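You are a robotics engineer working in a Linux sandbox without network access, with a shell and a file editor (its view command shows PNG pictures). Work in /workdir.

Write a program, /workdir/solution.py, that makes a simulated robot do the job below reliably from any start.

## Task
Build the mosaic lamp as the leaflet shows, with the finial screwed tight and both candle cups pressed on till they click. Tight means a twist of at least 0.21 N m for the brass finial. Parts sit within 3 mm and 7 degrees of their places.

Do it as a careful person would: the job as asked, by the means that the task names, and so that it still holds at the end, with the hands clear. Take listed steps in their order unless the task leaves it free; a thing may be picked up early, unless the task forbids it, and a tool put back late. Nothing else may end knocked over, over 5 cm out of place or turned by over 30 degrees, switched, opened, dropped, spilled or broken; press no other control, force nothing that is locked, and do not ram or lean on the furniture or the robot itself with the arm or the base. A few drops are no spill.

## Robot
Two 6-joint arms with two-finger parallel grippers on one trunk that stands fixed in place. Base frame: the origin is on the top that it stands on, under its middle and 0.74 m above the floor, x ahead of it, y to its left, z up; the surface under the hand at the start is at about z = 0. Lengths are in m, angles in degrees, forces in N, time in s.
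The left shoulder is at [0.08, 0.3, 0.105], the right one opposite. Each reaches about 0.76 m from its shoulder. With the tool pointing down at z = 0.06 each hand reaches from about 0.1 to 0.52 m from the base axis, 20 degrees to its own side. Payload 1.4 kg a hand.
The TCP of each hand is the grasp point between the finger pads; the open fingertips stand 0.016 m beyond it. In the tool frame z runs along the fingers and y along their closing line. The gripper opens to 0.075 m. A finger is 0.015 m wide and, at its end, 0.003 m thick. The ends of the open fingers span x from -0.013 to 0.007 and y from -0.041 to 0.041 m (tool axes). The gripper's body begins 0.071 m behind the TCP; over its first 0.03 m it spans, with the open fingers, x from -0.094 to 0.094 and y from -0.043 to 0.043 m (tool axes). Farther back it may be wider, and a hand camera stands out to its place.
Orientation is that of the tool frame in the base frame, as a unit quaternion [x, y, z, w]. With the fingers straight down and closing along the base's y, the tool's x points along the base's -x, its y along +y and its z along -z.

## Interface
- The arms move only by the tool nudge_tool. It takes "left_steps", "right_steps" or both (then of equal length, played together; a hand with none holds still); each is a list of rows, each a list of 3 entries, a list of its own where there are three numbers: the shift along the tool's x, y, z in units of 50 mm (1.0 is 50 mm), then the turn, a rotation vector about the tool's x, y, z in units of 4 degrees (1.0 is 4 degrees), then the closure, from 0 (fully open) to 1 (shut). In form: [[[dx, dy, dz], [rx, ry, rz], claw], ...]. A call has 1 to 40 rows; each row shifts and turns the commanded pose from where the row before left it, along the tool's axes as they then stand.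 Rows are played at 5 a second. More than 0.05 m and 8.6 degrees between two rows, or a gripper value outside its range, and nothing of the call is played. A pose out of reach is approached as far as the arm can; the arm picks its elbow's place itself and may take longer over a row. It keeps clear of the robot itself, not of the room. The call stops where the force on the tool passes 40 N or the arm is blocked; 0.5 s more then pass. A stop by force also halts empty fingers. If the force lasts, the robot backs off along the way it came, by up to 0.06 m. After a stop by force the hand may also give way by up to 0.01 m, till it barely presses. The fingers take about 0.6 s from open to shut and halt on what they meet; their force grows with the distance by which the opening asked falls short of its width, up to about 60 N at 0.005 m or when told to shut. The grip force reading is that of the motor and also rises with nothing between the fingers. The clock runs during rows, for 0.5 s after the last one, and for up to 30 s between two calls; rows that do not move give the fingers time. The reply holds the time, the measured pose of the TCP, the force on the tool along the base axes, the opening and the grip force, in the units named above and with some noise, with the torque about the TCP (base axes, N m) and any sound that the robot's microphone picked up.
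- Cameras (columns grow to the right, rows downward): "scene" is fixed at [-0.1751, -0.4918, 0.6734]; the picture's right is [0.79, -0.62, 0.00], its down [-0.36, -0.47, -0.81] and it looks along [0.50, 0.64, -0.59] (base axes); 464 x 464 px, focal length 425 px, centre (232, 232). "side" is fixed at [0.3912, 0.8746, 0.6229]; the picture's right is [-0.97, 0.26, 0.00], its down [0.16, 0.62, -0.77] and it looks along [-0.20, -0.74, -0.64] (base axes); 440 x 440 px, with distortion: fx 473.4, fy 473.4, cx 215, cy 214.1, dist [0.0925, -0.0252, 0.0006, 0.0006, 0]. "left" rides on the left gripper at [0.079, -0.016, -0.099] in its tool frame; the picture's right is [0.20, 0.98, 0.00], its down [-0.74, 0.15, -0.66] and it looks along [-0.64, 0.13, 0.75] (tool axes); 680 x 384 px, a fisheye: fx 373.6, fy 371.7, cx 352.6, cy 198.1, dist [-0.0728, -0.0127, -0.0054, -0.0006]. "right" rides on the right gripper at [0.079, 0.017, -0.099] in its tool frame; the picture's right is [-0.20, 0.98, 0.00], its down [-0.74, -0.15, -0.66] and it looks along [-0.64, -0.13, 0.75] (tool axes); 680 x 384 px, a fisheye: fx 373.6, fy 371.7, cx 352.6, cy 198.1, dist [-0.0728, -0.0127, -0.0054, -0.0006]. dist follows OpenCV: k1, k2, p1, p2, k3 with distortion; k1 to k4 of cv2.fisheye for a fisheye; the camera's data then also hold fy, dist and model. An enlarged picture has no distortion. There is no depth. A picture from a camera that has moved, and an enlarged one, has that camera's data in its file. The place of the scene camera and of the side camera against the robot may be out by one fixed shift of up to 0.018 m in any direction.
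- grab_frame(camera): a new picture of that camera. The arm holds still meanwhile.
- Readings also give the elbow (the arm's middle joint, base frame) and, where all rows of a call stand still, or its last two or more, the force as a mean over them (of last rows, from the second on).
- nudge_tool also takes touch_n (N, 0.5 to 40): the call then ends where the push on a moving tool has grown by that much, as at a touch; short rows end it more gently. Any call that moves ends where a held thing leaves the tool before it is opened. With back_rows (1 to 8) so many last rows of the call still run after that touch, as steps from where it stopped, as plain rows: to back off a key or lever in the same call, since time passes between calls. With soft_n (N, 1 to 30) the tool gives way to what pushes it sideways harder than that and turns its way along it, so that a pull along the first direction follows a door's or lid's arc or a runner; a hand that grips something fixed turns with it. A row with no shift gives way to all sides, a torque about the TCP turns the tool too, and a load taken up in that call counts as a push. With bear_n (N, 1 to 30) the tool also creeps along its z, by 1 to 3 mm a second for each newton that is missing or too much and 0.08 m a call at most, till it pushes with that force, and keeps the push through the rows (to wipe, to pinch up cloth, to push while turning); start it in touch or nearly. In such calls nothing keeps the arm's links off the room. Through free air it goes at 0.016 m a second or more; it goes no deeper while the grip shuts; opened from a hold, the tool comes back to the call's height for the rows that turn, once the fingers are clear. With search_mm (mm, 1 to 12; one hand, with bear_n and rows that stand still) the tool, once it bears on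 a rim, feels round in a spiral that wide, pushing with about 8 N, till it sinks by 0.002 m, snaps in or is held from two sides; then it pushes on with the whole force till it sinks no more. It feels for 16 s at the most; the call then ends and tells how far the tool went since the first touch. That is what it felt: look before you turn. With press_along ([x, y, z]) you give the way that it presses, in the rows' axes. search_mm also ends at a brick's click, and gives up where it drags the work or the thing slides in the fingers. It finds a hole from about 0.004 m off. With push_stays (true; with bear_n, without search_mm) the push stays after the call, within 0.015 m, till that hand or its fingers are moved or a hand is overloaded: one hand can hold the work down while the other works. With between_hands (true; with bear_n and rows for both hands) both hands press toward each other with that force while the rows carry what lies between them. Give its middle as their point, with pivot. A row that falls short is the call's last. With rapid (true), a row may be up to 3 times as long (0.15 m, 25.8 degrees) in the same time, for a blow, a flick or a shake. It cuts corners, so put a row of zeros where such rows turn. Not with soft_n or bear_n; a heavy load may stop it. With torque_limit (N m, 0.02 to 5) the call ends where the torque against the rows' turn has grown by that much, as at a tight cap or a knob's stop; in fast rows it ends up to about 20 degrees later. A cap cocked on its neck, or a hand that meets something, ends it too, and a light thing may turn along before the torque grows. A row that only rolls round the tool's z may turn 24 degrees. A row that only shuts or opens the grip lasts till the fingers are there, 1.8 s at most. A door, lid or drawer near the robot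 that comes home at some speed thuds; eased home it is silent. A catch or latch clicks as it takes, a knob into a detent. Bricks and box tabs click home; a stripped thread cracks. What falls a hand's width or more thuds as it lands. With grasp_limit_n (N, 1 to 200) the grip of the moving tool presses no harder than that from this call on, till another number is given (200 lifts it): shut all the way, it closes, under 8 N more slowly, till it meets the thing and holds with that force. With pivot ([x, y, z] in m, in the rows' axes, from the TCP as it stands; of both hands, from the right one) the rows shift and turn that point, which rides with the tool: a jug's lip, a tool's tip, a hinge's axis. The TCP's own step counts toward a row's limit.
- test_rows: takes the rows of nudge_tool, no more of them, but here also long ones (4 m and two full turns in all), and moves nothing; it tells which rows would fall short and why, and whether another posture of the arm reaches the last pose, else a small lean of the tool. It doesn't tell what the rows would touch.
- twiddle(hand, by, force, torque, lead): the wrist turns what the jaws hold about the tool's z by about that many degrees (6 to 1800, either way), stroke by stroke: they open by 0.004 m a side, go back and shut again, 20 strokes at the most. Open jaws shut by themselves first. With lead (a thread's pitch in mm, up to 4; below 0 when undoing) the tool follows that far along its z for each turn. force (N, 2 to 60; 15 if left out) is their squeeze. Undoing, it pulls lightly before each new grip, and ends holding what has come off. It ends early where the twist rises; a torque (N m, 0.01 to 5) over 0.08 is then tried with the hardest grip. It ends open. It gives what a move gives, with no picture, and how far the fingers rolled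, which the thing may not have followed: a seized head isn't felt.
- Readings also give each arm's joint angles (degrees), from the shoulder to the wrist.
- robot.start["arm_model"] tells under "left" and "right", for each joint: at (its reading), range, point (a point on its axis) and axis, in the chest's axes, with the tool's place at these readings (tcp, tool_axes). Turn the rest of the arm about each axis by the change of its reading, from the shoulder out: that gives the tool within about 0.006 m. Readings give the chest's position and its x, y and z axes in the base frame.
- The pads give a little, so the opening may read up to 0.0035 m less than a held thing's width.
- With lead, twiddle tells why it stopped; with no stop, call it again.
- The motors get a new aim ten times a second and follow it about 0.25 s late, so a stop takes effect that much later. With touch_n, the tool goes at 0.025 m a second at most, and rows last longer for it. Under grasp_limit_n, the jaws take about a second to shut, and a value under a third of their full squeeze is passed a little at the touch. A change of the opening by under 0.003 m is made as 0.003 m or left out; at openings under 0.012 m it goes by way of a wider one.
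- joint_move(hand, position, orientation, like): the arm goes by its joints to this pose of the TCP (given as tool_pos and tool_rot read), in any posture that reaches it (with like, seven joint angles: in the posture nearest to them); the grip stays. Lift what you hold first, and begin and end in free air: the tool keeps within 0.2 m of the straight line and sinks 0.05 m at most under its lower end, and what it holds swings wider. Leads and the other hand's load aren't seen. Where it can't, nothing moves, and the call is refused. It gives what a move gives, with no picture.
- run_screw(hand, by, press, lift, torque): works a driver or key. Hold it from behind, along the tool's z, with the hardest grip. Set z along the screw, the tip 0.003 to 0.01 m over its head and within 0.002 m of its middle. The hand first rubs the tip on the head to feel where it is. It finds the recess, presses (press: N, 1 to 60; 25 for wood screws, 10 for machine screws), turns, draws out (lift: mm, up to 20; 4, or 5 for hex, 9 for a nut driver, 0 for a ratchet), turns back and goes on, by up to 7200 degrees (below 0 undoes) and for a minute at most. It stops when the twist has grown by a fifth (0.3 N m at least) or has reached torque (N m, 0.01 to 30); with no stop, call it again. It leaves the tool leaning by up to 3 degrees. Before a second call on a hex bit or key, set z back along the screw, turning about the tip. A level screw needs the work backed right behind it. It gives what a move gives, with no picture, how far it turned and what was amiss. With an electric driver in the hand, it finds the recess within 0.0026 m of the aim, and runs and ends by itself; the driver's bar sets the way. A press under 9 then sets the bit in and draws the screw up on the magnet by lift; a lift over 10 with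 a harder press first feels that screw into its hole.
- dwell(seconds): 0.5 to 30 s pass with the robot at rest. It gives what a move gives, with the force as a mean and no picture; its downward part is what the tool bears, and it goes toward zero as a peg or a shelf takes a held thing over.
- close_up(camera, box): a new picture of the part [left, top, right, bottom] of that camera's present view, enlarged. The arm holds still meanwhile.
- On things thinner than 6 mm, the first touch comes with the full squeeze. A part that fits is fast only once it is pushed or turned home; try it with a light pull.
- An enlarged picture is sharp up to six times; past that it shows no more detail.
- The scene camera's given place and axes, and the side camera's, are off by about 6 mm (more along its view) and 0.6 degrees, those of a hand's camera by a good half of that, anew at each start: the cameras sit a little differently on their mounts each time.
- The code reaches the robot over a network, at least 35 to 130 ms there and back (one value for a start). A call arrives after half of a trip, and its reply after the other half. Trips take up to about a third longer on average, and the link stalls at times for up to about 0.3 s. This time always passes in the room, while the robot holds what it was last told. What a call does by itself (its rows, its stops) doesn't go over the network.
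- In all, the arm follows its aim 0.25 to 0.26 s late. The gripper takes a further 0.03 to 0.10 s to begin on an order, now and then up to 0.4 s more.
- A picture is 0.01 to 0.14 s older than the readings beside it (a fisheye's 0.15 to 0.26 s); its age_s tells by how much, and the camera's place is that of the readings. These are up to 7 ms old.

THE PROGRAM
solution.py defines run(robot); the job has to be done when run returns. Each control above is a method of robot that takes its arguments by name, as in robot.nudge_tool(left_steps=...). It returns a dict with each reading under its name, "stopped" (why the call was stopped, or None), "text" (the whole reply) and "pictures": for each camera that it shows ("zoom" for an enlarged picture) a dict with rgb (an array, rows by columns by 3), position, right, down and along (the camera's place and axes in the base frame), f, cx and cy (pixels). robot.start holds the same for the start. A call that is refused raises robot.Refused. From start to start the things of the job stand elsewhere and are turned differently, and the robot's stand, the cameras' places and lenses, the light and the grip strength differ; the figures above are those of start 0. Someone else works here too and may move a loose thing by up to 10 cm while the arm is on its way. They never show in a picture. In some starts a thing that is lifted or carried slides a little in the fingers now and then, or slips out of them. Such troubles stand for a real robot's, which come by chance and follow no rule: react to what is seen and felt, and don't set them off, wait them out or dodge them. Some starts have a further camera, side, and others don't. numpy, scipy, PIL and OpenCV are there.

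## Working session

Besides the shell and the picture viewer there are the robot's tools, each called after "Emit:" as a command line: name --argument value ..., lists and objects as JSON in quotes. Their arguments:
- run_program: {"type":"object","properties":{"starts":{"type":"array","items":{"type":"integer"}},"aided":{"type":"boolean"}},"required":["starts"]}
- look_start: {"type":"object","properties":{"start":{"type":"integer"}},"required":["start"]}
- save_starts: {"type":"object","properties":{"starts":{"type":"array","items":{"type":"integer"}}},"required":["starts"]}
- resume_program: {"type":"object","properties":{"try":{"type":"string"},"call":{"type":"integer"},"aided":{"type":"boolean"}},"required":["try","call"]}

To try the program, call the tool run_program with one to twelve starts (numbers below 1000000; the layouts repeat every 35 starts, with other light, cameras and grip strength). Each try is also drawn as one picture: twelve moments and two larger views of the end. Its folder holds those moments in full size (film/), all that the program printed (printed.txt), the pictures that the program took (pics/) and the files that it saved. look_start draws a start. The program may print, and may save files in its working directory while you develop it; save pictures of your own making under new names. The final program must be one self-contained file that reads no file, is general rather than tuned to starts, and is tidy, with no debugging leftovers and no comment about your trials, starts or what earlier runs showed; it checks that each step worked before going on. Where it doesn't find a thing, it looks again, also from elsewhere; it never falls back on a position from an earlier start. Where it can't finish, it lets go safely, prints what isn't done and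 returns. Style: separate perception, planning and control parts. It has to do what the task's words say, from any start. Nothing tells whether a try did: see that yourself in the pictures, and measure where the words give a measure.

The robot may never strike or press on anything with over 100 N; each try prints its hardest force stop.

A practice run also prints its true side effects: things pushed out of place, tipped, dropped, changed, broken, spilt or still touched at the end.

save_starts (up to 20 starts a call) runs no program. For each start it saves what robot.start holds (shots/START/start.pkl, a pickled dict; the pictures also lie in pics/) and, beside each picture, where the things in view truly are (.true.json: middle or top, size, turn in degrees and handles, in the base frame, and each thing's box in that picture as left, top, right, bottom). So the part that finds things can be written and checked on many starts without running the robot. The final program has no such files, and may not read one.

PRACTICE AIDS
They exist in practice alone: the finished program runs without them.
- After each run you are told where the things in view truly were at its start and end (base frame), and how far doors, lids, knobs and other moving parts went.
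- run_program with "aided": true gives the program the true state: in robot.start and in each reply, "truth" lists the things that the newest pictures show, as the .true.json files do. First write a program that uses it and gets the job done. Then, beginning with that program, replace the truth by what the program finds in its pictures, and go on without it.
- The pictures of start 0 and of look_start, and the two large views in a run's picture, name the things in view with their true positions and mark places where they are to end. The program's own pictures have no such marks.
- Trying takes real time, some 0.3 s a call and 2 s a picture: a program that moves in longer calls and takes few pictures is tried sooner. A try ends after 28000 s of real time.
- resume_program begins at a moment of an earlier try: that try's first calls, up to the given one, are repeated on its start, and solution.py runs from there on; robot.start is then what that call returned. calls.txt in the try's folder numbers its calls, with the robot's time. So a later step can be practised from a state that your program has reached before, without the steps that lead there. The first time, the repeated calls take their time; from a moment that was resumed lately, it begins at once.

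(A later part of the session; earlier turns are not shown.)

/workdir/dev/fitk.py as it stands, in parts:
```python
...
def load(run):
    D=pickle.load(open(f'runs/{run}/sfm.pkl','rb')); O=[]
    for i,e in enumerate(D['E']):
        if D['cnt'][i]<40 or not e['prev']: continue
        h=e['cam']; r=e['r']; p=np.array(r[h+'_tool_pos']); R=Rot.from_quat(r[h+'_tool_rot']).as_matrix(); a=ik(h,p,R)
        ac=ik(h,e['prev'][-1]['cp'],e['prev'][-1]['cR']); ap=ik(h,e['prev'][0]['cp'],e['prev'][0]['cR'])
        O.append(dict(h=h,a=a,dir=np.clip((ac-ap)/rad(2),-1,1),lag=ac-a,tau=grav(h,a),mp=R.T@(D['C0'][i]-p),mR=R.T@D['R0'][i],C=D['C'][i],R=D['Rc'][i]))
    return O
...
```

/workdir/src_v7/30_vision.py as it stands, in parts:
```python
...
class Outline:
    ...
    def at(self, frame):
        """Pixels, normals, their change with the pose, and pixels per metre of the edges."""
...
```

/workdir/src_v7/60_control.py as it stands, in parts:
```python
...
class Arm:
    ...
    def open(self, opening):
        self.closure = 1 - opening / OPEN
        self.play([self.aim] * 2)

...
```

```bash
cd /workdir && cat src/60_control.py; sed -n 1,75p src/50_plan.py; ls dev | head -100; cat dev/say.sh; cat tools/build.py
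```

```text
# ======================================================================================
# Control: one arm
# ======================================================================================

class Trouble(Exception):
    """Something did not go as planned."""


class NoWay(Trouble):
    """An arm cannot get to where it was to go, and has not set out."""


class DeadEnd(Exception):
    """The job cannot be finished."""


class Arm:
    """Moves one arm by true poses.  `pose` is that of the held part, or else of the tool."""
    FRICTION_LAG = np.array([0.15, 0.2, 0.2, 0.12, 0.22, 0.2]) * DEG
    STIFFNESS = np.array([80.0, 80, 80, 10, 10, 10])

    def __init__(self, robot, hand, estimate, reply):
        self.robot, self.hand, self.estimate = robot, hand, estimate
        self.lens = Picture(robot.start["pictures"][hand])
        self.heard = ""
        self.note(reply)
        self.command, self.aim = tool_pose(hand, self.joints), self.joints
        self.trim, self.trend = np.zeros(6), np.zeros(6)
        self.closure = 0.0
        self.part, self.hold, self.grip = None, None, np.eye(4)
        self.view, self.frame, self.has_moved = None, None, True

    def call(self, control, **arguments):
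        try:
            return getattr(self.robot, control)(**arguments)
        except self.robot.Refused as refusal:
            raise Trouble(f"the robot refused a call: {refusal}") from refusal

    def note(self, reply):
        """Takes in a reply's readings; the tool's pose refines the coarser joint angles."""
        read = {key[len(self.hand) + 1:]: value for key, value in reply.items()
                if key.startswith(self.hand + "_")}
        signs = [-1, 1, 1, 1, 1, 1] if self.hand == "left" else [1, 1, 1, 1, -1, -1]
        joints = (np.delete(read["joint angles"], 2) - [0, 0, 90, 90, 90, 0]) * signs * DEG
        tool = pose(read["tool_pos"], Rotation.from_quat(read["tool_rot"]).as_matrix())
        weights = np.array([5, 5, 5, 0.7, 0.7, 0.7])
        self.joints = joints + np.linalg.lstsq(
            np.vstack([weights[:, None] * jacobian(self.hand, joints), np.eye(6)]),
            np.r_[weights * difference(tool, tool_pose(self.hand, joints)), np.zeros(6)])[0]
        self.opening = read["opening"]
        self.force, self.moment = np.array(read["contact_force"]), np.array(read["moment"])
        self.heard += reply["text"]

    @property
    def tool(self):
        return self.estimate.tool(self.hand, self.joints, self.view)

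    @property
    def pose(self):
        return self.tool @ self.grip

    def reaches(self, goal):
        joints = self.estimate.joints(self.hand, goal @ inverse(self.grip), self.view)
        return joint_room(joints) > -1.5 * DEG

    def joints_at(self, goal):
        if not self.reaches(goal):
            raise Trouble(f"a pose is out of the {self.hand} arm's reach")
        return self.estimate.joints(self.hand, goal @ inverse(self.grip), self.view)

    def rows_through(self, poses, longest=1.0):
        """Rows that take the commanded pose through these poses, each with the pose that it
        leads to.  The robot takes a row to the nearest 0.1 mm and 0.01 degrees."""
        command = self.command
        for goal in poses:
            pieces = np.inf
            while pieces > 1:
                shift, turn = difference(inverse(command) @ goal, np.eye(4)).reshape(2, 3)
                pieces = 1 + max(length(shift) / 0.049, length(turn) / (8.5 * DEG)) // longest
                shift, degrees = (shift / pieces).round(4), (turn / pieces / DEG).round(2)
                command = command @ pose(shift, degrees * DEG)
                yield [(shift / 0.05).tolist(), (degrees / 4).tolist(), self.closure], command

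    def clears_body(self, tool, height):
        """Whether the hand can come down to a pose from this height above it and keep clear
        of the robot's own body, with a little to spare."""
        inward = (ARM_BASE[self.hand] - tool[:3, 3]) * [1, 1, 0]
        if length(inward) > 0.24:
            return True
        down = [self.estimate.joints(self.hand, moved(tool, 6 * MM * unit(inward) + UP * lift))
                for lift in np.linspace(height, -2 * MM, 4)]
        path = [*np.linspace(self.aim, down[0], 5)[1:-1], *down]
        rows = [row for row, _ in self.rows_through([tool_pose(self.hand, q) for q in path], 100)]
        return "body" not in self.call("test_rows", **{self.hand + "_steps": rows})["text"]

    def play(self, path, pushes=None, **options):
        """Sends a row for each set of joint angles, allowing for friction and for the push
        (force and torque at `pose`) that each row is to exert.  Tells whether all rows ran."""
        commands, self.has_moved = [], True
        for joints, push in zip(path, np.zeros((len(path), 6)) if pushes is None else pushes):
            self.trend = np.clip(self.trend + (joints - self.aim) / (0.2 * DEG), -1, 1)
            self.aim = joints
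            reach = lever(tool_pose(self.hand, joints)[:3, :3] @ self.grip[:3, 3])
            strain = push @ reach @ jacobian(self.hand, joints) / self.STIFFNESS
            joints = joints + self.trim + self.FRICTION_LAG * self.trend + strain
            commands.append(tool_pose(self.hand, np.clip(joints, JOINT_LOW, JOINT_HIGH)))
        rows = self.rows_through(commands)
        while batch := list(islice(rows, 40)):
            options[self.hand + "_steps"] = [row for row, _ in batch]
            reply = self.call("nudge_tool", **options)
            self.note(reply)
            self.command = batch[-1][1]
            dev_move(self, reply)  #DEV
            if reply["stopped"] or "out of reach" in reply["text"]:
                self.command, self.aim = tool_pose(self.hand, self.joints), self.joints
                if self.part and "left the tool" in reply["text"]:
                    self.part.last_place = self.pose[:3, 3]
                    self.part, self.grip = None, np.eye(4)
                    raise Trouble("the part slipped out of the fingers")
                return False
        return True

    def follow(self, waypoints, stride):
        """Goes through joint waypoints by up to `stride` a row, starting and ending gently."""
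        dense = np.vstack([np.linspace(a, b, 20) for a, b in pairwise([self.aim, *waypoints])])
        tools = [tool_pose(self.hand, joints) for joints in dense]
        steps = np.array([difference(a, b) for a, b in zip(tools, tools[:1] + tools)])
        rows = np.cumsum(np.maximum(np.linalg.norm(steps[:, :3], axis=1) / stride,
                                    np.linalg.norm(steps[:, 3:], axis=1) / (7.3 * DEG)))
        paces = np.r_[0.4, np.ones(max(int(np.ceil(rows[-1] - 1.1)), 0)), 0.5, 0.2]
        marks = np.cumsum(paces) / paces.sum() * rows[-1]
        if not self.play(np.array([np.interp(marks, rows, angles) for angles in dense.T]).T):
            raise Trouble(f"the {self.hand} arm was stopped on its way")

    def glide(self, goal, stride=0.012):
        """Goes straight to a pose."""
        start = self.estimate.tool(self.hand, self.aim, self.view) @ self.grip
        way = difference(goal, start)
        self.follow([self.joints_at(moved(start, share * way[:3], share * way[3:]))
                     for share in np.linspace(0.1, 1, 10)], stride)

    def rise(self, height):
        """Goes straight up, by this height or as far as the arm can."""
        for lift in np.arange(height, 0, -5 * MM):
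            goal = moved(self.pose, UP * lift)
            if self.reaches(goal):
                return self.glide(goal)

    def sink(self, goal, steps):
        """Comes down to a pose in free air by small steps, making up what the soft joints lack."""
        for height in np.arange(steps)[::-1] * 3 * MM:
            self.glide(moved(goal, UP * height))
            self.trim = np.clip(self.trim + 0.5 * (self.aim - self.joints), -2 * DEG, 2 * DEG)

    def rest(self):
        """Waits till the arm stands still."""
        for _ in range(4):
            before = self.joints
            self.play([self.aim])
            if abs(self.joints - before).max() < 0.12 * DEG:
                break

    def open(self, opening):
        self.closure = 1 - opening / OPEN
        self.play([self.aim] * 2)

    def release(self):
        self.part, self.grip = None, np.eye(4)
        self.open(self.hold.opening)

    def shut(self, force):
        self.closure = 1.0
        self.play([self.aim] * 3, grasp_limit_n=force)

    def sees(self, points):
        """Whether the points are near the camera and in its view."""
        seen = apply(inverse(self.tool @ self.estimate.mount(self.hand)), points)
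        return self.lens.shows(seen).mean() > 0.7 and length(seen.mean(0)) < 0.3

    def look(self, points=None):
        """Takes a picture; given points in the room, an enlarged one of them where that helps."""
        if self.has_moved:
            self.rest()
            self.frame = None
            self.view, self.has_moved = self.estimate.new_view(self.hand, self.joints), False
        box = None if points is None else self.lens.box_round(
            apply(inverse(self.estimate.camera(self.view)), points))
        if box:
            data = self.call("close_up", camera=self.hand, box=box)["pictures"]["zoom"]
        else:
            self.frame = self.frame or self.call("grab_frame", camera=self.hand)
            data = self.frame["pictures"][self.hand]
        tool = inverse(self.estimate.mount(self.hand))
        shapes = [(gripper_shape(self.opening), tool)]
        if self.part:
            shapes.append((self.part.shape, tool @ self.grip))
        return Look(Picture(data), self.view, shapes)


# ======================================================================================
# Planning: what goes where, how it is held, and the way there
# ======================================================================================

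@dataclass(frozen=True)
class Hold:
    """A way to hold a part, in mm, N and degrees; heights count from the part's bottom."""
    width: float
    pinch: float                        # where the pads touch it
    tips: float                         # how low the fingertips go
    force: float
    tilts: range = range(-35, 36, 5)    # how the tool may lean
    aside: float = 0.0                  # how far from the part's axis the fingers meet
    play: float = 14.0                  # how much wider they are on the way in and out

    @property
    def opening(self):
        return min((self.width + self.play) * MM, OPEN)


PRESSING_TILTS = range(11, 18, 3)       # these put the wrist right above the part
HOLDS = {"bell": Hold(56, 5.5, 1.5, 30), "blue bead": Hold(42, 17, 7, 25),
         "collar": Hold(34, 6, 1.5, 25), "bracket": Hold(27, 8, 2, 40),
         "red bead": Hold(31, 12, 4, 25), "finial": Hold(28, 11, 2.5, 22, PRESSING_TILTS),
         "cup": Hold(56, 21, 12, 40, PRESSING_TILTS), "candle": Hold(36, 23, 14, 12),
         "shade": Hold(58, 34, 24, 12)}
CUP_WALL_HOLD = Hold(5, 24.5, 21, 40, aside=26.6, play=8)


@dataclass(frozen=True)
class Step:
    """A step of the leaflet.  Its part goes on the base part, in whose frame (mm) its bottom
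    first meets the base at height `entry` and comes to rest at height `seat`."""
    part: int
    base: int
    entry: float
    seat: float
    x: float = 0.0

    @property
    def base_step(self):
        return next((step for step in STEPS if step.part == self.base), None)

    @property
    def rise(self):
        return (self.entry - self.seat) * MM

    @property
    def hover(self):
        """How far over its seat the part is held for the camera to see both it and the base."""
        return self.rise + (0.015 if KINDS[self.base] == "foot" else 0.027)


KINDS = ("foot", "bell", "blue bead", "collar", "bracket", "red bead", "finial",
         "cup", "cup", "candle", "candle", "shade", "shade")
STEPS = (Step(1, 0, 159, 29), Step(2, 0, 159, 61), Step(3, 0, 159, 95), Step(4, 0, 159, 107),
         Step(5, 0, 159, 123), Step(6, 0, 159, 147),
         Step(7, 4, 21.5, 12, -PEG_X), Step(8, 4, 21.5, 12, PEG_X),
         Step(9, 7, 20, 16), Step(10, 8, 20, 16), Step(11, 7, 48, 20), Step(12, 8, 48, 20))

# Postures of the left arm, in degrees; the right arm mirrors them.
SURVEY = ((-50, -10, 0, -5, 10, 0), (-65, -40, 30, -15, 20, -110), (-20, -35, 25, -15, 30, -105),
          (35, 10, -20, -10, 20, -110), (-35, 5, -10, -20, -30, 95), (45, -25, 10, -10, -10, 105),
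          (45, -30, 20, -25, -25, 110))
PARKED = (45, -25, 10, -5, 0, 0)
ELBOW_BENT = -52 * DEG            # planned poses stay this far from a stretched arm
PICK_HOVER, SET_HOVER = 0.055, 0.025
CLOSE_VIEW, WIDE_VIEW = 0.085, 0.17               # how far the TCP is from what is looked at
HEADINGS = np.arange(-180, 180, 10) * DEG
SIDES = unit(np.array([side for side in product((-1.0, 0, 1), repeat=3) if any(side)]))


def posture(hand, degrees):
    mirror = 1 if hand == "left" else -1
    return np.array(degrees) * DEG * [mirror, 1, 1, 1, mirror, mirror]
base0.py
e1.py
e2.py
e3.py
ed.py
end_4042.png
end_4054.png
final_candidate_1.py
final_candidate_2.py
final_candidate_3.py
fing.py
fitk.py
fits.py
lib.py
moves.py
prof.py
prof2.py
prof3.py
rect.py
say.sh
sfm.py
shim.py
survey.py
t_boot.py
t_brk.py
t_brk2.py
t_conf.py
t_cup.py
t_det.py
t_drift.py
t_end.py
t_fall.py
t_fall2.py
t_fall3.py
t_feas.py
t_grip.py
t_line.py
t_links.py
t_lying.py
t_map.py
t_near.py
t_near2.py
t_near3.py
t_plan.py
t_probe.py
t_probe2.py
t_round.py
t_route.py
t_s.py
t_shade.py
t_shade2.py
t_surv.py
t_tight.py
t_tw.py
t_var.py
t_yaw.py
trace.py
x_go.py
x_mid.py
x_old.py
x_probe.py
x_screw.py
x_skew.py
x_strip.py
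x_tip.py
x_tipdata.py
x_tipgo.py
x_tiptest.py
x_wall.py
#!/bin/bash
# say.sh RUN [grep -v pattern]
grep -v "^ ${2:+\|$2}" /workdir/runs/$1/say.txt | sed 's/  */ /g; s/, /,/g; s/\[ /[/g; s/ \]/]/g; s/\. / /g; s/\.\]/]/g; s/ [0-9]*s\]/]/' | cut -c1-200
"""build.py final | dev [extra.py] | resume RUN STEP extra.py"""
import sys,glob,pickle,zlib,base64
src=''.join(open(f).read() for f in sorted(glob.glob('/workdir/src/*.py'))); a=sys.argv[1:]
if a[0]=='final':
    out=''.join(l for l in src.splitlines(True) if '#DEV' not in l)
else:
    ck=None; extra=a[1:]
    if a[0]=='resume':
        n,b=pickle.load(open(f'/workdir/runs/{a[1]}/log.pkl','rb'))['ck'][int(a[2])]; ck=(int(a[2]),n,base64.b64encode(zlib.compress(b))); extra=a[3:]; print('resume at call',n)
    out=src+''.join(open(f).read() for f in extra)+f'\n_CK={ck!r}\n'+open('/workdir/dev/shim.py').read()
compile(out,'solution.py','exec'); open('/workdir/solution.py','w').write(out); print(len(out.splitlines()),'lines')
```

```bash
cd /workdir && ls runs/*/say.txt | tail -40; for f in $(ls runs/02[1-8]*/say.txt | tail -14); do echo "== $f"; awk '/plan candle/{p=1} p' $f | grep -E "plan (candle|shade)|above|lowered|placed|pecked" | sed 's/  */ /g' | cut -c1-190 | tail -16; done 2>/dev/null | head -150
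```

```text
runs/018_start29/say.txt
runs/018_start3/say.txt
runs/018_start6/say.txt
runs/018_start8/say.txt
runs/019_start135/say.txt
runs/019_start136/say.txt
runs/019_start137/say.txt
runs/019_start138/say.txt
runs/019_start139/say.txt
runs/019_start140/say.txt
runs/019_start141/say.txt
runs/019_start142/say.txt
runs/019_start144/say.txt
runs/019_start145/say.txt
runs/019_start147/say.txt
runs/019_start149/say.txt
runs/021_start1030/say.txt
runs/022_start1030/say.txt
runs/022_start135/say.txt
runs/022_start20/say.txt
runs/022_start3/say.txt
runs/023_start1030/say.txt
runs/023_start211/say.txt
runs/023_start217/say.txt
runs/023_start235/say.txt
runs/023_start26/say.txt
runs/023_start30/say.txt
runs/023_start31/say.txt
runs/023_start32/say.txt
runs/023_start33/say.txt
runs/023_start34/say.txt
runs/024_start32/say.txt
runs/026_start2001/say.txt
runs/026_start2030/say.txt
runs/026_start2032/say.txt
runs/026_start2034/say.txt
runs/026_start2038/say.txt
runs/026_start2042/say.txt
runs/026_start2047/say.txt
runs/026_start2053/say.txt
== runs/023_start30/say.txt
[455 892s] plan candle right 0 10 0.74 0.48
[472 923s] above [-0.2 -0.5 -0.2 -0. -0. -0. ]
[473 924s] lowered [ 0.2 0.2 0.2 0.2 -0.3 0. ] [1.2 0. 1. ]
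[478 930s] placed 1 [ 0.1 -0. -0.2 0.1 0. -0. ] [284, -150, 137, 174, 0]
[479 930s] plan candle right 0 20 0.84 0.61
[497 963s] above [-0.8 -0.7 0.5 -0.2 0. 0. ]
[498 965s] lowered [-0.3 1.4 0.3 0.3 0. 0. ] [0.3 1. 1. ]
[503 970s] placed 1 [-0.7 1.1 -0.2 -0.7 0.6 0. ] [283, 10, 137, -26, 0]
[503 970s] plan shade right 0 20 0.86 0.65
[520 1001s] above [-0. 0.5 0.5 0.2 -0. -0. ]
[523 1006s] lowered [ 0.8 0.7 -1.2 0. -0.3 -0.1] [1.8 0.5 1.8]
[528 1011s] placed 1 [-0.2 0.4 -0.7 0. -0.2 0. ] [284, -150, 140, -6, 0]
[528 1011s] plan shade right 0 25 0.88 0.73
[546 1042s] above [-1. -0.4 0.6 -0.1 0. 0. ]
[549 1047s] lowered [ 0.7 0.4 -1.4 0.1 -0. -0. ] [0.3 1.6 0.7]
[554 1052s] placed 1 [-0.2 -0.2 -0.5 0.2 0. 0. ] [284, 10, 140, -56, 0]
== runs/023_start31/say.txt
[496 946s] placed 1 [ 0.3 1. -0.1 -0. 0.6 -0. ] [285, -149, 137, 153, 0]
[497 946s] plan candle right 0 20 0.79 0.62
[515 978s] above [-0.8 0.3 0.1 0.2 0.1 0. ]
[516 980s] lowered [-1.1 0.4 2.4 0.4 -0.1 -0.1] [0.6 1.4 3.4]
[518 983s] pecked [0. 0.] [-1.2 0.9 2.4 0.6 -0.2 -0. ] [0.6 0.7 3.1]
[520 986s] pecked [1.6 0. ] [ 1.3 0.5 -0.3 0.1 0.1 -0.1] [-0.4 1.6 2.8]
[520 986s] lowered [-0.3 0.5 -0.3 0.1 0.1 -0.1] [-0.4 1.6 2.8]
[525 991s] placed 1 [-0.7 1. -0.2 -0.6 0.6 0. ] [284, 10, 137, 12, 0]
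[525 991s] plan shade right 0 20 0.87 0.69
[542 1022s] above [-1.1 -0.5 -1.4 -0. 0.2 -0. ]
[545 1027s] lowered [ 0.4 0.1 -1.1 0.2 -0.1 -0.1] [-0.3 0.5 -0.2]
[550 1032s] placed 1 [-0.7 0. -0.5 0.2 -0.2 -0. ] [285, -150, 140, 1, 0]
[550 1032s] plan shade right 0 25 0.88 0.75
[567 1060s] above [-1.8 0.5 -0.8 -0. -0.1 -0. ]
[570 1066s] lowered [ 0.7 -0. -1.2 0.4 -0.3 -0.2] [-0.6 1.2 1.5]
[575 1070s] placed 1 [ 0.3 -0. -0.4 0.2 -0. -0. ] [285, 10, 140, -70, 0]
== runs/023_start32/say.txt
== runs/023_start33/say.txt
[487 991s] plan candle right 0 15 0.82 0.55
[504 1022s] above [-0.2 0.7 0.1 0.2 0.1 -0. ]
[505 1024s] lowered [ 0.4 0.6 0. 0.3 -0.1 -0. ] [-0.3 0.3 1. ]
[510 1028s] placed 1 [-0.4 0.3 -0.2 -0. 0.8 -0. ] [283, -150, 137, -155, 0]
[511 1028s] plan candle right 0 20 0.83 0.58
[528 1061s] above [-0.1 0.4 -0.6 0.1 0. 0. ]
[529 1063s] lowered [-0.2 0.8 -0. 0.2 -0.1 0.1] [1.3 1. 2.4]
[534 1068s] placed 1 [-0.6 0.6 -0.3 -0.7 0.4 0. ] [285, 10, 137, -31, 0]
[534 1068s] plan shade right 0 25 0.87 0.73
[551 1099s] above [-0.5 -0. -0.5 0.1 0.1 -0. ]
[554 1104s] lowered [ 0.4 -0.3 -0.5 0.2 -0.2 0. ] [ 0.7 0.6 -0.1]
[559 1110s] placed 1 [-0.6 0.2 -0.4 0. -0.1 0. ] [284, -150, 140, -72, 0]
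[559 1110s] plan shade right 0 25 0.88 0.69
[576 1140s] above [-0.9 -0.3 -0.9 0.1 0.4 -0. ]
[579 1145s] lowered [ 0.6 0. -1.3 0.4 0.1 -0.1] [1.2 0.3 0.6]
[584 1150s] placed 1 [-0.3 -0.3 -0.4 0.2 -0.1 0. ] [285, 10, 140, -57, 0]
== runs/023_start34/say.txt
[438 886s] plan candle right 0 15 0.77 0.57
[455 917s] above [ 0.1 1. -1. 0.1 0.1 -0. ]
[456 919s] lowered [ 0.5 0.4 0.4 0.3 -0.4 -0.1] [0.3 0.3 1.2]
[461 924s] placed 1 [ 0.4 1.1 -0.1 0.1 0.2 0. ] [284, -149, 137, 89, 0]
[462 924s] plan candle right 0 20 0.83 0.6
[479 955s] above [-1. 0.3 0.1 -0.1 0. 0. ]
[480 957s] lowered [ 0.8 1. 0.7 0.4 -0.4 -0.2] [1.4 1.4 0.3]
[485 962s] placed 1 [-0.6 1.3 -0.1 -0.7 0.5 0. ] [284, 10, 137, -73, 0]
[485 962s] plan shade right 0 20 0.86 0.62
[503 994s] above [-0.2 -0. -0.6 0.1 -0.1 -0. ]
[506 1000s] lowered [ 0.5 0.5 -1.2 0.1 -0.3 -0.1] [ 0.3 -0.2 1.4]
[511 1005s] placed 1 [-0.4 0.4 -0.6 0.1 -0.2 -0. ] [284, -150, 140, -11, 0]
[511 1005s] plan shade right 0 25 0.86 0.71
[528 1034s] above [-0.9 -0.1 -0.2 0.1 0. 0. ]
[531 1039s] lowered [ 0.8 1.1 -1.4 0.2 -0.1 -0.1] [1.2 1.2 1.4]
[536 1044s] placed 1 [-0.1 0.4 -0.5 0.1 -0. -0. ] [284, 10, 140, -71, 0]
== runs/024_start32/say.txt
[575 1139s] plan candle right 0 15 0.83 0.58
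[596 1179s] above [-0.5 -0.2 -0.4 -0. -0. 0. ]
[597 1181s] lowered [ 0.3 0.3 0.3 0.2 -0.4 -0. ] [2.1 0.4 1.8]
[602 1186s] placed 1 [-0.1 0.6 -0.4 -0. 1. -0. ] [283, -149, 137, 72, 0]
[603 1186s] plan candle right 0 20 0.84 0.6
[623 1221s] above [-0.6 -0.2 0.3 0.1 -0.2 -0. ]
[624 1223s] lowered [ 0.7 0.4 1. 0.3 -0.3 -0.1] [0.5 1.2 4.1]
[629 1229s] placed 1 [-0.7 0.9 0.3 -0.8 0.6 0. ] [284, 11, 137, -31, 0]
[629 1229s] plan shade right 0 20 0.87 0.63
[647 1261s] above [-0.4 0. -0. -0.2 0.3 -0. ]
[650 1266s] lowered [-0.1 0.6 -1.6 0.1 -0.1 -0.2] [0.2 0.3 2.1]
[655 1271s] placed 1 [-0.8 0.2 -0.7 0.1 -0.2 0. ] [283, -150, 140, -6, 0]
[655 1271s] plan shade right 0 25 0.88 0.72
[672 1301s] above [-0.2 -0.1 -0.3 -0. -0. -0. ]
[675 1306s] lowered [-0. 0.5 -0.4 0.3 -0.3 -0. ] [1.5 0.8 1. ]
[680 1312s] placed 1 [-0.8 -0.1 -0.1 0.1 0. 0. ] [284, 10, 140, -61, 0]
== runs/026_start2001/say.txt
[581 1072s] pecked [3.2 0. ] [ 4. 0.2 3.1 0.4 -0.8 -0.3] [-0.3 0.6 4.2]
[583 1075s] pecked [2.5 2.1] [ 3. 1.9 2.9 0.3 -0.5 -0.2] [ 0.4 -0.8 3. ]
[585 1079s] pecked [0.6 3.2] [ 1.2 2.7 3.1 0.4 -1. -0.2] [0.6 0.4 3.5]
[587 1082s] pecked [-1.6 2.8] [ 0.3 2.3 3.1 0.4 -1.2 -0.2] [ 0.6 -0.7 3.6]
[589 1086s] pecked [-3. 1.1] [ 0.2 1.4 3. 0.5 -1.3 -0.4] [0.7 0.4 2.6]
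[591 1089s] pecked [-3. -1.1] [ 0.4 -1.2 3.2 0.4 -1.2 -0.4] [0.6 0.3 3.1]
[593 1092s] pecked [-1.6 -2.8] [ 0.9 -1.4 3. 0.5 -1. -0.1] [0. 0.2 2.5]
[595 1096s] pecked [ 0.6 -3.2] [ 1.8 -2.1 3. 0.5 -0.9 -0.2] [0.2 0.8 3.1]
[597 1099s] pecked [ 2.5 -2.1] [ 3.2 -2.3 2.8 0.4 -0.7 -0.2] [-0.7 1.2 4. ]
[613 1120s] above [ 0.1 0.8 0.3 -0.1 -0.1 0. ]
[616 1125s] lowered [ 0.5 -0.1 -1.6 0.1 -0.3 -0.2] [0.2 1.4 0.7]
[621 1130s] placed 1 [-0.1 -0.9 -0.6 0. -0.2 0. ] [284, -151, 140, -6, 0]
[621 1130s] plan shade right 0 25 0.87 0.73
[639 1159s] above [-0. -0.4 -0.7 -0.4 0.3 0. ]
[642 1164s] lowered [ 0.7 0.6 -1.1 0.3 -0.4 -0. ] [0. 0.9 1.8]
[647 1170s] placed 1 [-0.5 0.6 -0.3 0.2 -0.1 -0. ] [285, 10, 140, -69, 0]
== runs/026_start2030/say.txt
[433 897s] plan candle left 0 20 0.81 0.63
[453 930s] above [-0.3 0.3 0.9 0. 0.1 -0. ]
[454 932s] lowered [ 0.3 0.6 0.5 -0.1 -0. 0.1] [ 1.6 -2. 2.8]
[459 937s] placed 1 [ 0.5 0.8 -0.1 0.4 0.7 -0. ] [334, 101, 137, -99, 0]
[459 937s] plan candle left 0 20 0.84 0.64
[480 973s] above [ 0.2 0.1 0.2 -0. 0. -0. ]
[481 974s] lowered [-0.2 -0.4 0.6 -0.1 -0.2 -0.2] [0.7 0.2 3.7]
[486 979s] placed 1 [-0. -0.1 -0.1 -0.1 1. -0. ] [334, 259, 137, -145, 0]
[486 979s] plan shade left 0 25 0.86 0.75
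[503 1008s] above [-0.1 0.4 0.5 -0.2 -0.2 -0. ]
[506 1013s] lowered [-0.1 -1.5 -0.9 -0.2 -0.3 -0.1] [ 1. -0.1 1.6]
[511 1018s] placed 1 [-0.2 -0.7 -0.3 0. -0. 0. ] [334, 99, 140, -110, 0]
[511 1018s] plan shade left 0 30 0.72 0.79
[530 1050s] above [ 0. 0.3 -0.2 0.2 0.1 0. ]
[533 1055s] lowered [ 1.2 -0.3 -0.7 0.2 -0.4 -0.1] [-0.1 0.6 0.5]
[538 1060s] placed 1 [ 0.2 0.6 -0.3 0.1 0. -0. ] [336, 260, 140, -49, 0]
== runs/026_start2032/say.txt
[430 884s] plan candle left 0 15 0.8 0.59
[451 916s] above [ 0.4 0.7 -0.3 0.1 -0.2 0. ]
[452 918s] lowered [ 0.4 0.2 0.3 -0.2 -0.3 -0. ] [ 1.1 -1.3 2.4]
[457 923s] placed 1 [ 0.6 0.7 -0.1 0.3 0.9 -0. ] [334, 100, 137, -106, 0]
[457 923s] plan candle left 0 15 0.79 0.62
[477 956s] above [-0.5 0.3 -0.2 0.4 -0.1 0. ]
[478 957s] lowered [ 0.2 0.3 0.6 -0. -0.3 -0. ] [ 1.1 -0.6 4.1]
[483 962s] placed 1 [ 0.1 0.1 0. -0.1 0.7 0. ] [335, 260, 137, -77, 0]
[483 962s] plan shade left 0 20 0.85 0.68
[500 989s] above [ 0.2 -0.2 0.5 -0.1 0.1 0. ]
[503 994s] lowered [ 0.7 -0.1 -0.9 -0.3 -0.7 -0.2] [ 1.6 -0.4 0.8]
[508 999s] placed 1 [ 0.5 0.9 -0.4 -0.1 -0.1 -0. ] [335, 101, 140, -96, 0]
[508 999s] plan shade left 0 30 0.82 0.8
[525 1028s] above [ 0. 0.5 -0.4 -0. 0. 0. ]
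[528 1032s] lowered [-0. 0.6 -0.9 -0. -0.2 -0. ] [1. 0.1 0.1]
[533 1037s] placed 1 [-0.4 0.8 -0.5 0. -0.1 0. ] [335, 260, 140, -47, 0]
== runs/026_start2034/say.txt
[516 961s] plan candle right 0 15 0.79 0.53
[537 994s] above [ 0.1 0.8 0.7 0.1 -0.1 0. ]
[538 995s] lowered [-0.3 0.6 -0.2 0.2 -0.1 -0.1] [0.3 0.6 2. ]
[543 1000s] placed 1 [-0.1 0.8 -0.3 0.2 0.6 0. ] [284, -150, 137, 22, 0]
[544 1000s] plan candle right 0 20 0.84 0.57
[564 1033s] above [-0.1 0.5 0.2 0.2 -0.1 0. ]
[565 1035s] lowered [ 0.1 0.1 -0.2 0.3 -0.2 0. ] [0.8 1. 2.4]
[570 1040s] placed 1 [ 0.1 -0.1 -0.4 -0.8 0.4 0. ] [284, 9, 137, -30, 0]
[570 1040s] plan shade right 0 25 0.87 0.72
[587 1069s] above [-0.2 -0. -0.1 0.1 0.3 -0. ]
[590 1073s] lowered [ 0.2 0.3 -1.4 -0.1 -0. 0.1] [1. 0. 0.5]
[595 1078s] placed 1 [-0.7 -0.1 -0.8 -0.1 0. 0. ] [285, -150, 140, -70, 0]
```

```bash
cd /workdir && cat dev/shim.py; cat dev/t_end.py | head -40
```

```text
# ---------------- dev shim ----------------
import pickle as _pk, io as _io, time as _time, traceback as _tb, zlib as _zl, base64 as _b64
DEV_UNITS=np.array([1e3,1e3,1e3,57.3,57.3,57.3]); _D=dict(calls=[],ev=[],n=0,t=0.,ck={},quiet=True)
np.set_printoptions(precision=1,suppress=True,linewidth=200)
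def dev_say(*a):
    s=f"[{_D['n']} {_D['t']:.0f}s] "+' '.join(f'{x:.4g}' if isinstance(x,float) else str(x) for x in a); _D['ev'].append(('say',_D['n'],s))
    if not _D['quiet']: print(s)
def dev_fit(look,name,fit,sur):
    o,px,n,way,st,w=fit.dbg[:6]
    _D['ev'].append(('fit',getattr(look.picture,'call',-1),name,fit.score,fit.seen,sur,o.at(fit.pose)[0].astype(np.float32),w.astype(np.float16),fit.pose))
    if _D.get('live'): del fit.dbg
def dev_move(arm,reply):
    _D['ev'].append(('move',_D['n'],arm.hand,dict(cmd=arm.command,aim=arm.aim,q=arm.joints,trim=arm.trim,tool=arm.tool,grip=arm.grip,goal=arm.estimate.tool(arm.hand,arm.aim,arm.view))))
def dev_truth(kind,near):
    key={'blue bead':'blue eye','candle':'votive','shade':'mosaic shade'}.get(kind,kind)
    T=[t for t in (_D['calls'][-1][3].get('truth') or []) if key in t['name']]
    if not T: return ''
    t=min(T,key=lambda t:length(np.array(t['centre'])-near[:3,3])); return [round(t['centre'][0]*1e3),round(t['centre'][1]*1e3),round(t['foot_top_z'][0]*1e3),round(t['yaw']),t['tilt']]
def dev_scene(job):
    sc=job.scene; est=sc.estimate
    dev_say('scene',*[f"{p.kind}:{(sc.place(p)[:3,3]/MM) if p.mark else None}" for p in sc.parts],'yaws',*[yaw_of(sc.place(p))/DEG for p in sc.known() if p.shape.turn_period])
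    for h in HANDS:
        x=est.values[est.arms[h]]; dev_say(h,'off',x[:6]/DEG,'base',x[12:15]/MM,x[15:18]/DEG,'mount',x[18:21]/MM)
class _P(_pk.Pickler):
    def persistent_id(s,o):
        if isinstance(o,type) and globals().get(o.__name__) is o and o.__module__==Job.__module__: return o.__name__
        if isinstance(o,_Log): return '_robot'
class _U(_pk.Unpickler):
    def persistent_load(s,n): return _D['robot'] if n=='_robot' else globals()[n]
def dev_checkpoint(job,step):
    f=_io.BytesIO()
    for a in job.arms.values(): a.lens.rgb=None; a.heard=''; a.frame=None
    est=job.scene.estimate; S=est.spread; est.spread=None; _P(f).dump(job); est.spread=S
    _D['ck'][STEPS.index(step)]=(_D['n'],f.getvalue()); dev_say('== step',STEPS.index(step),KINDS[step.part],'real %.0f'%(_time.time()-_D['t0']))
_Pi=Picture.__init__
def _pinit(s,data): _Pi(s,data); s.call=_D['n']
Picture.__init__=_pinit
_KNOWN=('time','left','right_','right ','chest','every row')
class _Log:
    def __init__(s,r): s._r=r; s.start=r.start; s.Refused=r.Refused; _D['calls'].append((_D['n'],'start',{},s._slim(r.start)))
    def _slim(s,r): return {k:({c:{a:b for a,b in p.items() if a!='rgb'} for c,p in v.items()} if k=='pictures' else v) for k,v in r.items()}
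    def __getattr__(s,name):
        def call(**k):
            _D['n']+=1
            try: r=getattr(s._r,name)(**k)
            except s.Refused as e: _D['calls'].append((_D['n'],name,k,{'refused':str(e)})); dev_say('REFUSED',name,str(e)); raise
            _D['calls'].append((_D['n'],name,k,s._slim(r))); _D['t']=r.get('time',_D['t'])
            odd=[l for l in r['text'].split('\n') if l and not l.startswith(_KNOWN)]
            if odd and name not in('grab_frame','close_up'): dev_say('TEXT',' | '.join(odd)[:260])
            return r
        return call
_run=run
def run(robot):
    _D['t0']=_time.time(); _D['live']=True
    if _CK: _D['n']=_CK[1]
    _D['robot']=R=_Log(robot)
    try:
        if _CK:
            job=_U(_io.BytesIO(_zl.decompress(_b64.b64decode(_CK[2])))).load(); job.scene.estimate.improve(); dev_resume(job,_CK[0])
        else: _run(R)
    except Exception: dev_say('EXC',_tb.format_exc()[-700:])
    _pk.dump({k:_D[k] for k in('calls','ev','ck')},open('log.pkl','wb')); S=[e[2] for e in _D['ev'] if e[0]=='say']; open('say.txt','w').write('\n'.join(S)+'\n'); print(S[-1][-300:],'| real %.0f s'%(_time.time()-_D['t0']))
exec(open('/workdir/dev/lib.py').read())
import os
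for run in sorted(os.listdir('/workdir/runs')):
    if run[:3] not in sys.argv[1:]: continue
    L=log_of(run); T={}
    for c in L['calls']:
        tr=c[3].get('truth') or []
        for t in tr:
            if t['centre'][2]>.04 : T[t['name'].split()[-1] if 'cup' in t['name'] or 'shade' in t['name'] or 'votive' in t['name'] else t['name'], 0 if not any(k in t['name'] for k in('cup','mosaic','votive')) else int(t['centre'][1]>(.18 if t['centre'][0]>.31 else -.07))]=t
    if ('lamp foot',0) not in T: continue
    f=np.array(T['lamp foot',0]['centre']); out=[]
    for k in('cup','candle','shade'):
        for s in(0,1):
            if (k,s) in T: t=T[k,s]; out.append('%s%d(%d,%d|%d)'%(k[:2],s,*np.round((np.array(t['centre'])-f-[0,.08*(2*s-1),0])[:2]*1e3),t['tilt']))
    say=[e[2] for e in L['ev'] if e[0]=='say']; st=[s.split('stem ')[1].split()[:2] for s in say if '] stem ' in s]
    job=job_of(run,max(L['ck'])); sc=job.scene
    b=sc.parts[4]; 
    print(run,'brk',T.get(('two-armed bracket',0),{}).get('yaw'),'foot',T['lamp foot',0]['yaw'],'stem %.1f'%(sc.stem_yaw/DEG),[(round(float(a),1),round(float(c),2)) for a,c in st],'seen %.1f'%(wrap(yaw_of(sc.place(b))-90*DEG,np.pi)/DEG) if b.mark else '',*out); _LOGS.clear()
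```

```bash
cd /workdir && cat > dev/t_play.py <<'E'
import pickle, glob, numpy as np, collections, io
class U(pickle.Unpickler):
    def find_class(s,m,n):
        try: return super().find_class(m,n)
        except Exception: return type(n,(),{})
R=collections.defaultdict(list)
for f in sorted(glob.glob('/workdir/runs/0*/log.pkl')):
    if f.split('/')[-2][:3] not in ('018','019','022','023','024','026','028'): continue
    try: L=U(open(f,'rb')).load()
    except Exception as e: print(f,e); continue
    T={}
    for c in L['calls']:
        for t in c[3].get('truth') or []:
            if t['centre'][2]>.12:
                k='cup' if 'cup' in t['name'] else 'shade' if 'mosaic shade' in t['name'] else 'candle' if 'votive' in t['name'] else None
                if k and abs(t['centre'][2]-dict(cup=.133,shade=.175,candle=.153)[k])<.0012:
                    A=t['centre'][0]>.31; T[k,'A' if A else 'B',int(t['centre'][1]>(.18 if A else -.07))]=np.array(t['centre'])
    heads=[]; kind=None; last=None
    for e in L['ev']:
        if e[0]=='move': last=e
        if e[0]=='say':
            if '== step' in e[2]: step=int(e[2].split('== step ')[1].split()[0])
            if 'lowered' in e[2] and last is not None: heads.append((step,last[3]['tool']))
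    H={s:t for s,t in heads}
    for (k,st,side),p in T.items():
        if k=='cup' or ('cup',st,side) not in T: continue
        d=(p-T['cup',st,side])[:2]*1e3
        if np.abs(d).max()>4: continue
        cand=[H[s] for s in ((8,9) if k=='candle' else (10,11)) if s in H and np.linalg.norm(H[s][:2,3]-p[:2])<.03]
        if not cand: continue
        u=-cand[0][:2,0]; u/=np.linalg.norm(u)
        R[k,st,side].append([*d,d@u,d@[-u[1],u[0]],np.degrees(np.arctan2(u[1],u[0]))])
np.set_printoptions(precision=2,suppress=True)
for k in sorted(R): a=np.array(R[k]); print(k,len(a),a.mean(0),a.std(0))
E
python3 dev/t_play.py
```

```text
('candle', 'A', 0) 9 [ -0.22   0.56  -0.39   0.45 -19.07] [0.63 0.5  0.49 0.64 0.38]
('candle', 'A', 1) 8 [-0.63  0.13 -0.62  0.13  0.83] [0.48 0.6  0.48 0.6  0.36]
('candle', 'B', 0) 30 [-0.8   0.2  -0.65  0.47 22.5 ] [0.4  0.48 0.43 0.48 6.18]
('candle', 'B', 1) 30 [-1.07 -0.17 -0.56  0.94 68.15] [0.44 0.52 0.44 0.49 8.13]
('shade', 'A', 0) 8 [  0.13   0.13   0.02   0.18 -39.14] [0.6  0.6  0.61 0.59 0.39]
('shade', 'A', 1) 8 [ 0.5   0.25  0.45  0.33 -9.44] [1.   0.43 1.01 0.41 0.26]
('shade', 'B', 0) 30 [-0.77  0.1  -0.59  0.5  32.2 ] [0.56 0.54 0.49 0.6  3.12]
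('shade', 'B', 1) 30 [-1.   -0.07 -0.68  0.73 51.07] [0.68 0.51 0.53 0.67 1.61]
```

```bash
cd /workdir && cat > dev/t_play2.py <<'E'
import pickle, glob, numpy as np, collections, re, json
class U(pickle.Unpickler):
    def find_class(s,m,n):
        try: return super().find_class(m,n)
        except Exception: return type(n,(),{})
R=collections.defaultdict(list); P=collections.defaultdict(list)
def nums(s): return np.array([float(x) for x in re.findall(r'\[([^\]]*)\]',s)[1].split()])
for f in sorted(glob.glob('/workdir/runs/0*/log.pkl')):
    if f.split('/')[-2][:3] not in ('018','019','022','023','024','026','028'): continue
    L=U(open(f,'rb')).load(); C={c[0]:c[3].get('truth') or [] for c in L['calls']}
    S=collections.defaultdict(dict); step=None
    for e in L['ev']:
        if e[0]=='move': last=e
        if e[0]=='say':
            if '== step' in e[2]: step=int(e[2].split('== step ')[1].split()[0])
            for w in('above','lowered','placed'):
                if '] '+w in e[2] and step is not None and step>=8 and w not in S[step]: S[step][w]=(e[1],last[3]['tool'],nums(e[2]))
            if 'pecked' in e[2] and step>=8: S[step]['p']=S[step].get('p',0)+1
    for step,d in S.items():
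        if not all(w in d for w in('above','lowered','placed')): continue
        k='votive' if step<10 else 'mosaic shade'; at=d['lowered'][1][:3,3]; row=[]
        def near(n,key):
            T=[np.array(t['centre']) for t in C[n] if key in t['name'] and np.linalg.norm(np.array(t['centre'])[:2]-at[:2])<.025]
            return T[0] if T else np.full(3,np.nan)
        cup=near(d['above'][0],'cup')
        for w in('above','lowered','placed'): row+=[*((near(d[w][0],k)-cup)[:2]*1e3),*d[w][2][:2]]
        A=at[0]>.31; key=(k[:6],'A' if A else 'B',int(at[1]>(.18 if A else -.07)))
        R[key].append(row); P[key].append(d.get('p',0))
np.set_printoptions(precision=2,suppress=True,linewidth=200)
print('true xy, est xy at: above | lowered | placed')
for k in sorted(R): a=np.array(R[k]); a[np.abs(a)>5]=np.nan; print(k,len(a),*np.nanmean(a,0).reshape(3,4),'pecks',[p for p in P[k] if p])
n=collections.Counter()
for s in range(35):
    for f in glob.glob(f'/workdir/shots/{s}/pics/*.true.json'):
        t=json.load(open(f)); t=t if isinstance(t,list) else t.get('things',t)
        ft=[x for x in t if 'lamp foot' in x['name']]
        if ft: n['A' if ft[0]['centre'][0]>.31 else 'B']+=1; print(s,'A' if ft[0]['centre'][0]>.31 else 'B',end='; '); break
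print(n)
E
python3 dev/t_play2.py
```

```text
true xy, est xy at: above | lowered | placed
('mosaic', 'A', 0) 8 [-0.63  0.63 -0.14  0.3 ] [-0.13  0.25  0.31 -0.46] [0.13 0.13 0.03 0.24] pecks []
('mosaic', 'A', 1) 8 [-0.25  0.13 -0.38  0.12] [0.63 0.13 0.78 0.19] [0.5  0.25 0.05 0.62] pecks [1, 4]
('mosaic', 'B', 0) 30 [-1.3   0.07 -0.42  0.09] [-0.87  0.2   0.44  0.53] [-0.77  0.07 -0.5   0.19] pecks [16]
('mosaic', 'B', 1) 30 [-2.03 -0.47 -0.81 -0.05] [-1.03 -0.07  0.58  0.64] [-0.97 -0.07 -0.39  0.11] pecks []
('votive', 'A', 0) 9 [-0.44  0.89  0.12  0.3 ] [-0.33  0.67  0.26 -0.03] [-0.22  0.67  0.66  0.66] pecks [1]
('votive', 'A', 1) 8 [-0.88  0.13 -0.12  0.26] [-0.63  0.13  0.12  0.1 ] [-0.63  0.13  0.06  0.5 ] pecks []
('votive', 'B', 0) 30 [-1.47  0.1  -0.15  0.13] [-1.07  0.23  0.37  0.37] [-0.97  0.23  0.03  0.6 ] pecks []
('votive', 'B', 1) 30 [-2.1  -0.77 -0.59  0.01] [-1.27 -0.17  0.31  0.63] [-1.07 -0.2  -0.54  0.7 ] pecks [1, 2]
0 A; 1 A; 2 A; 5 B; 7 A; 19 A; 21 B; 25 A; 30 B; 31 B; 32 B; 34 B; Counter({'A': 6, 'B': 6})
```

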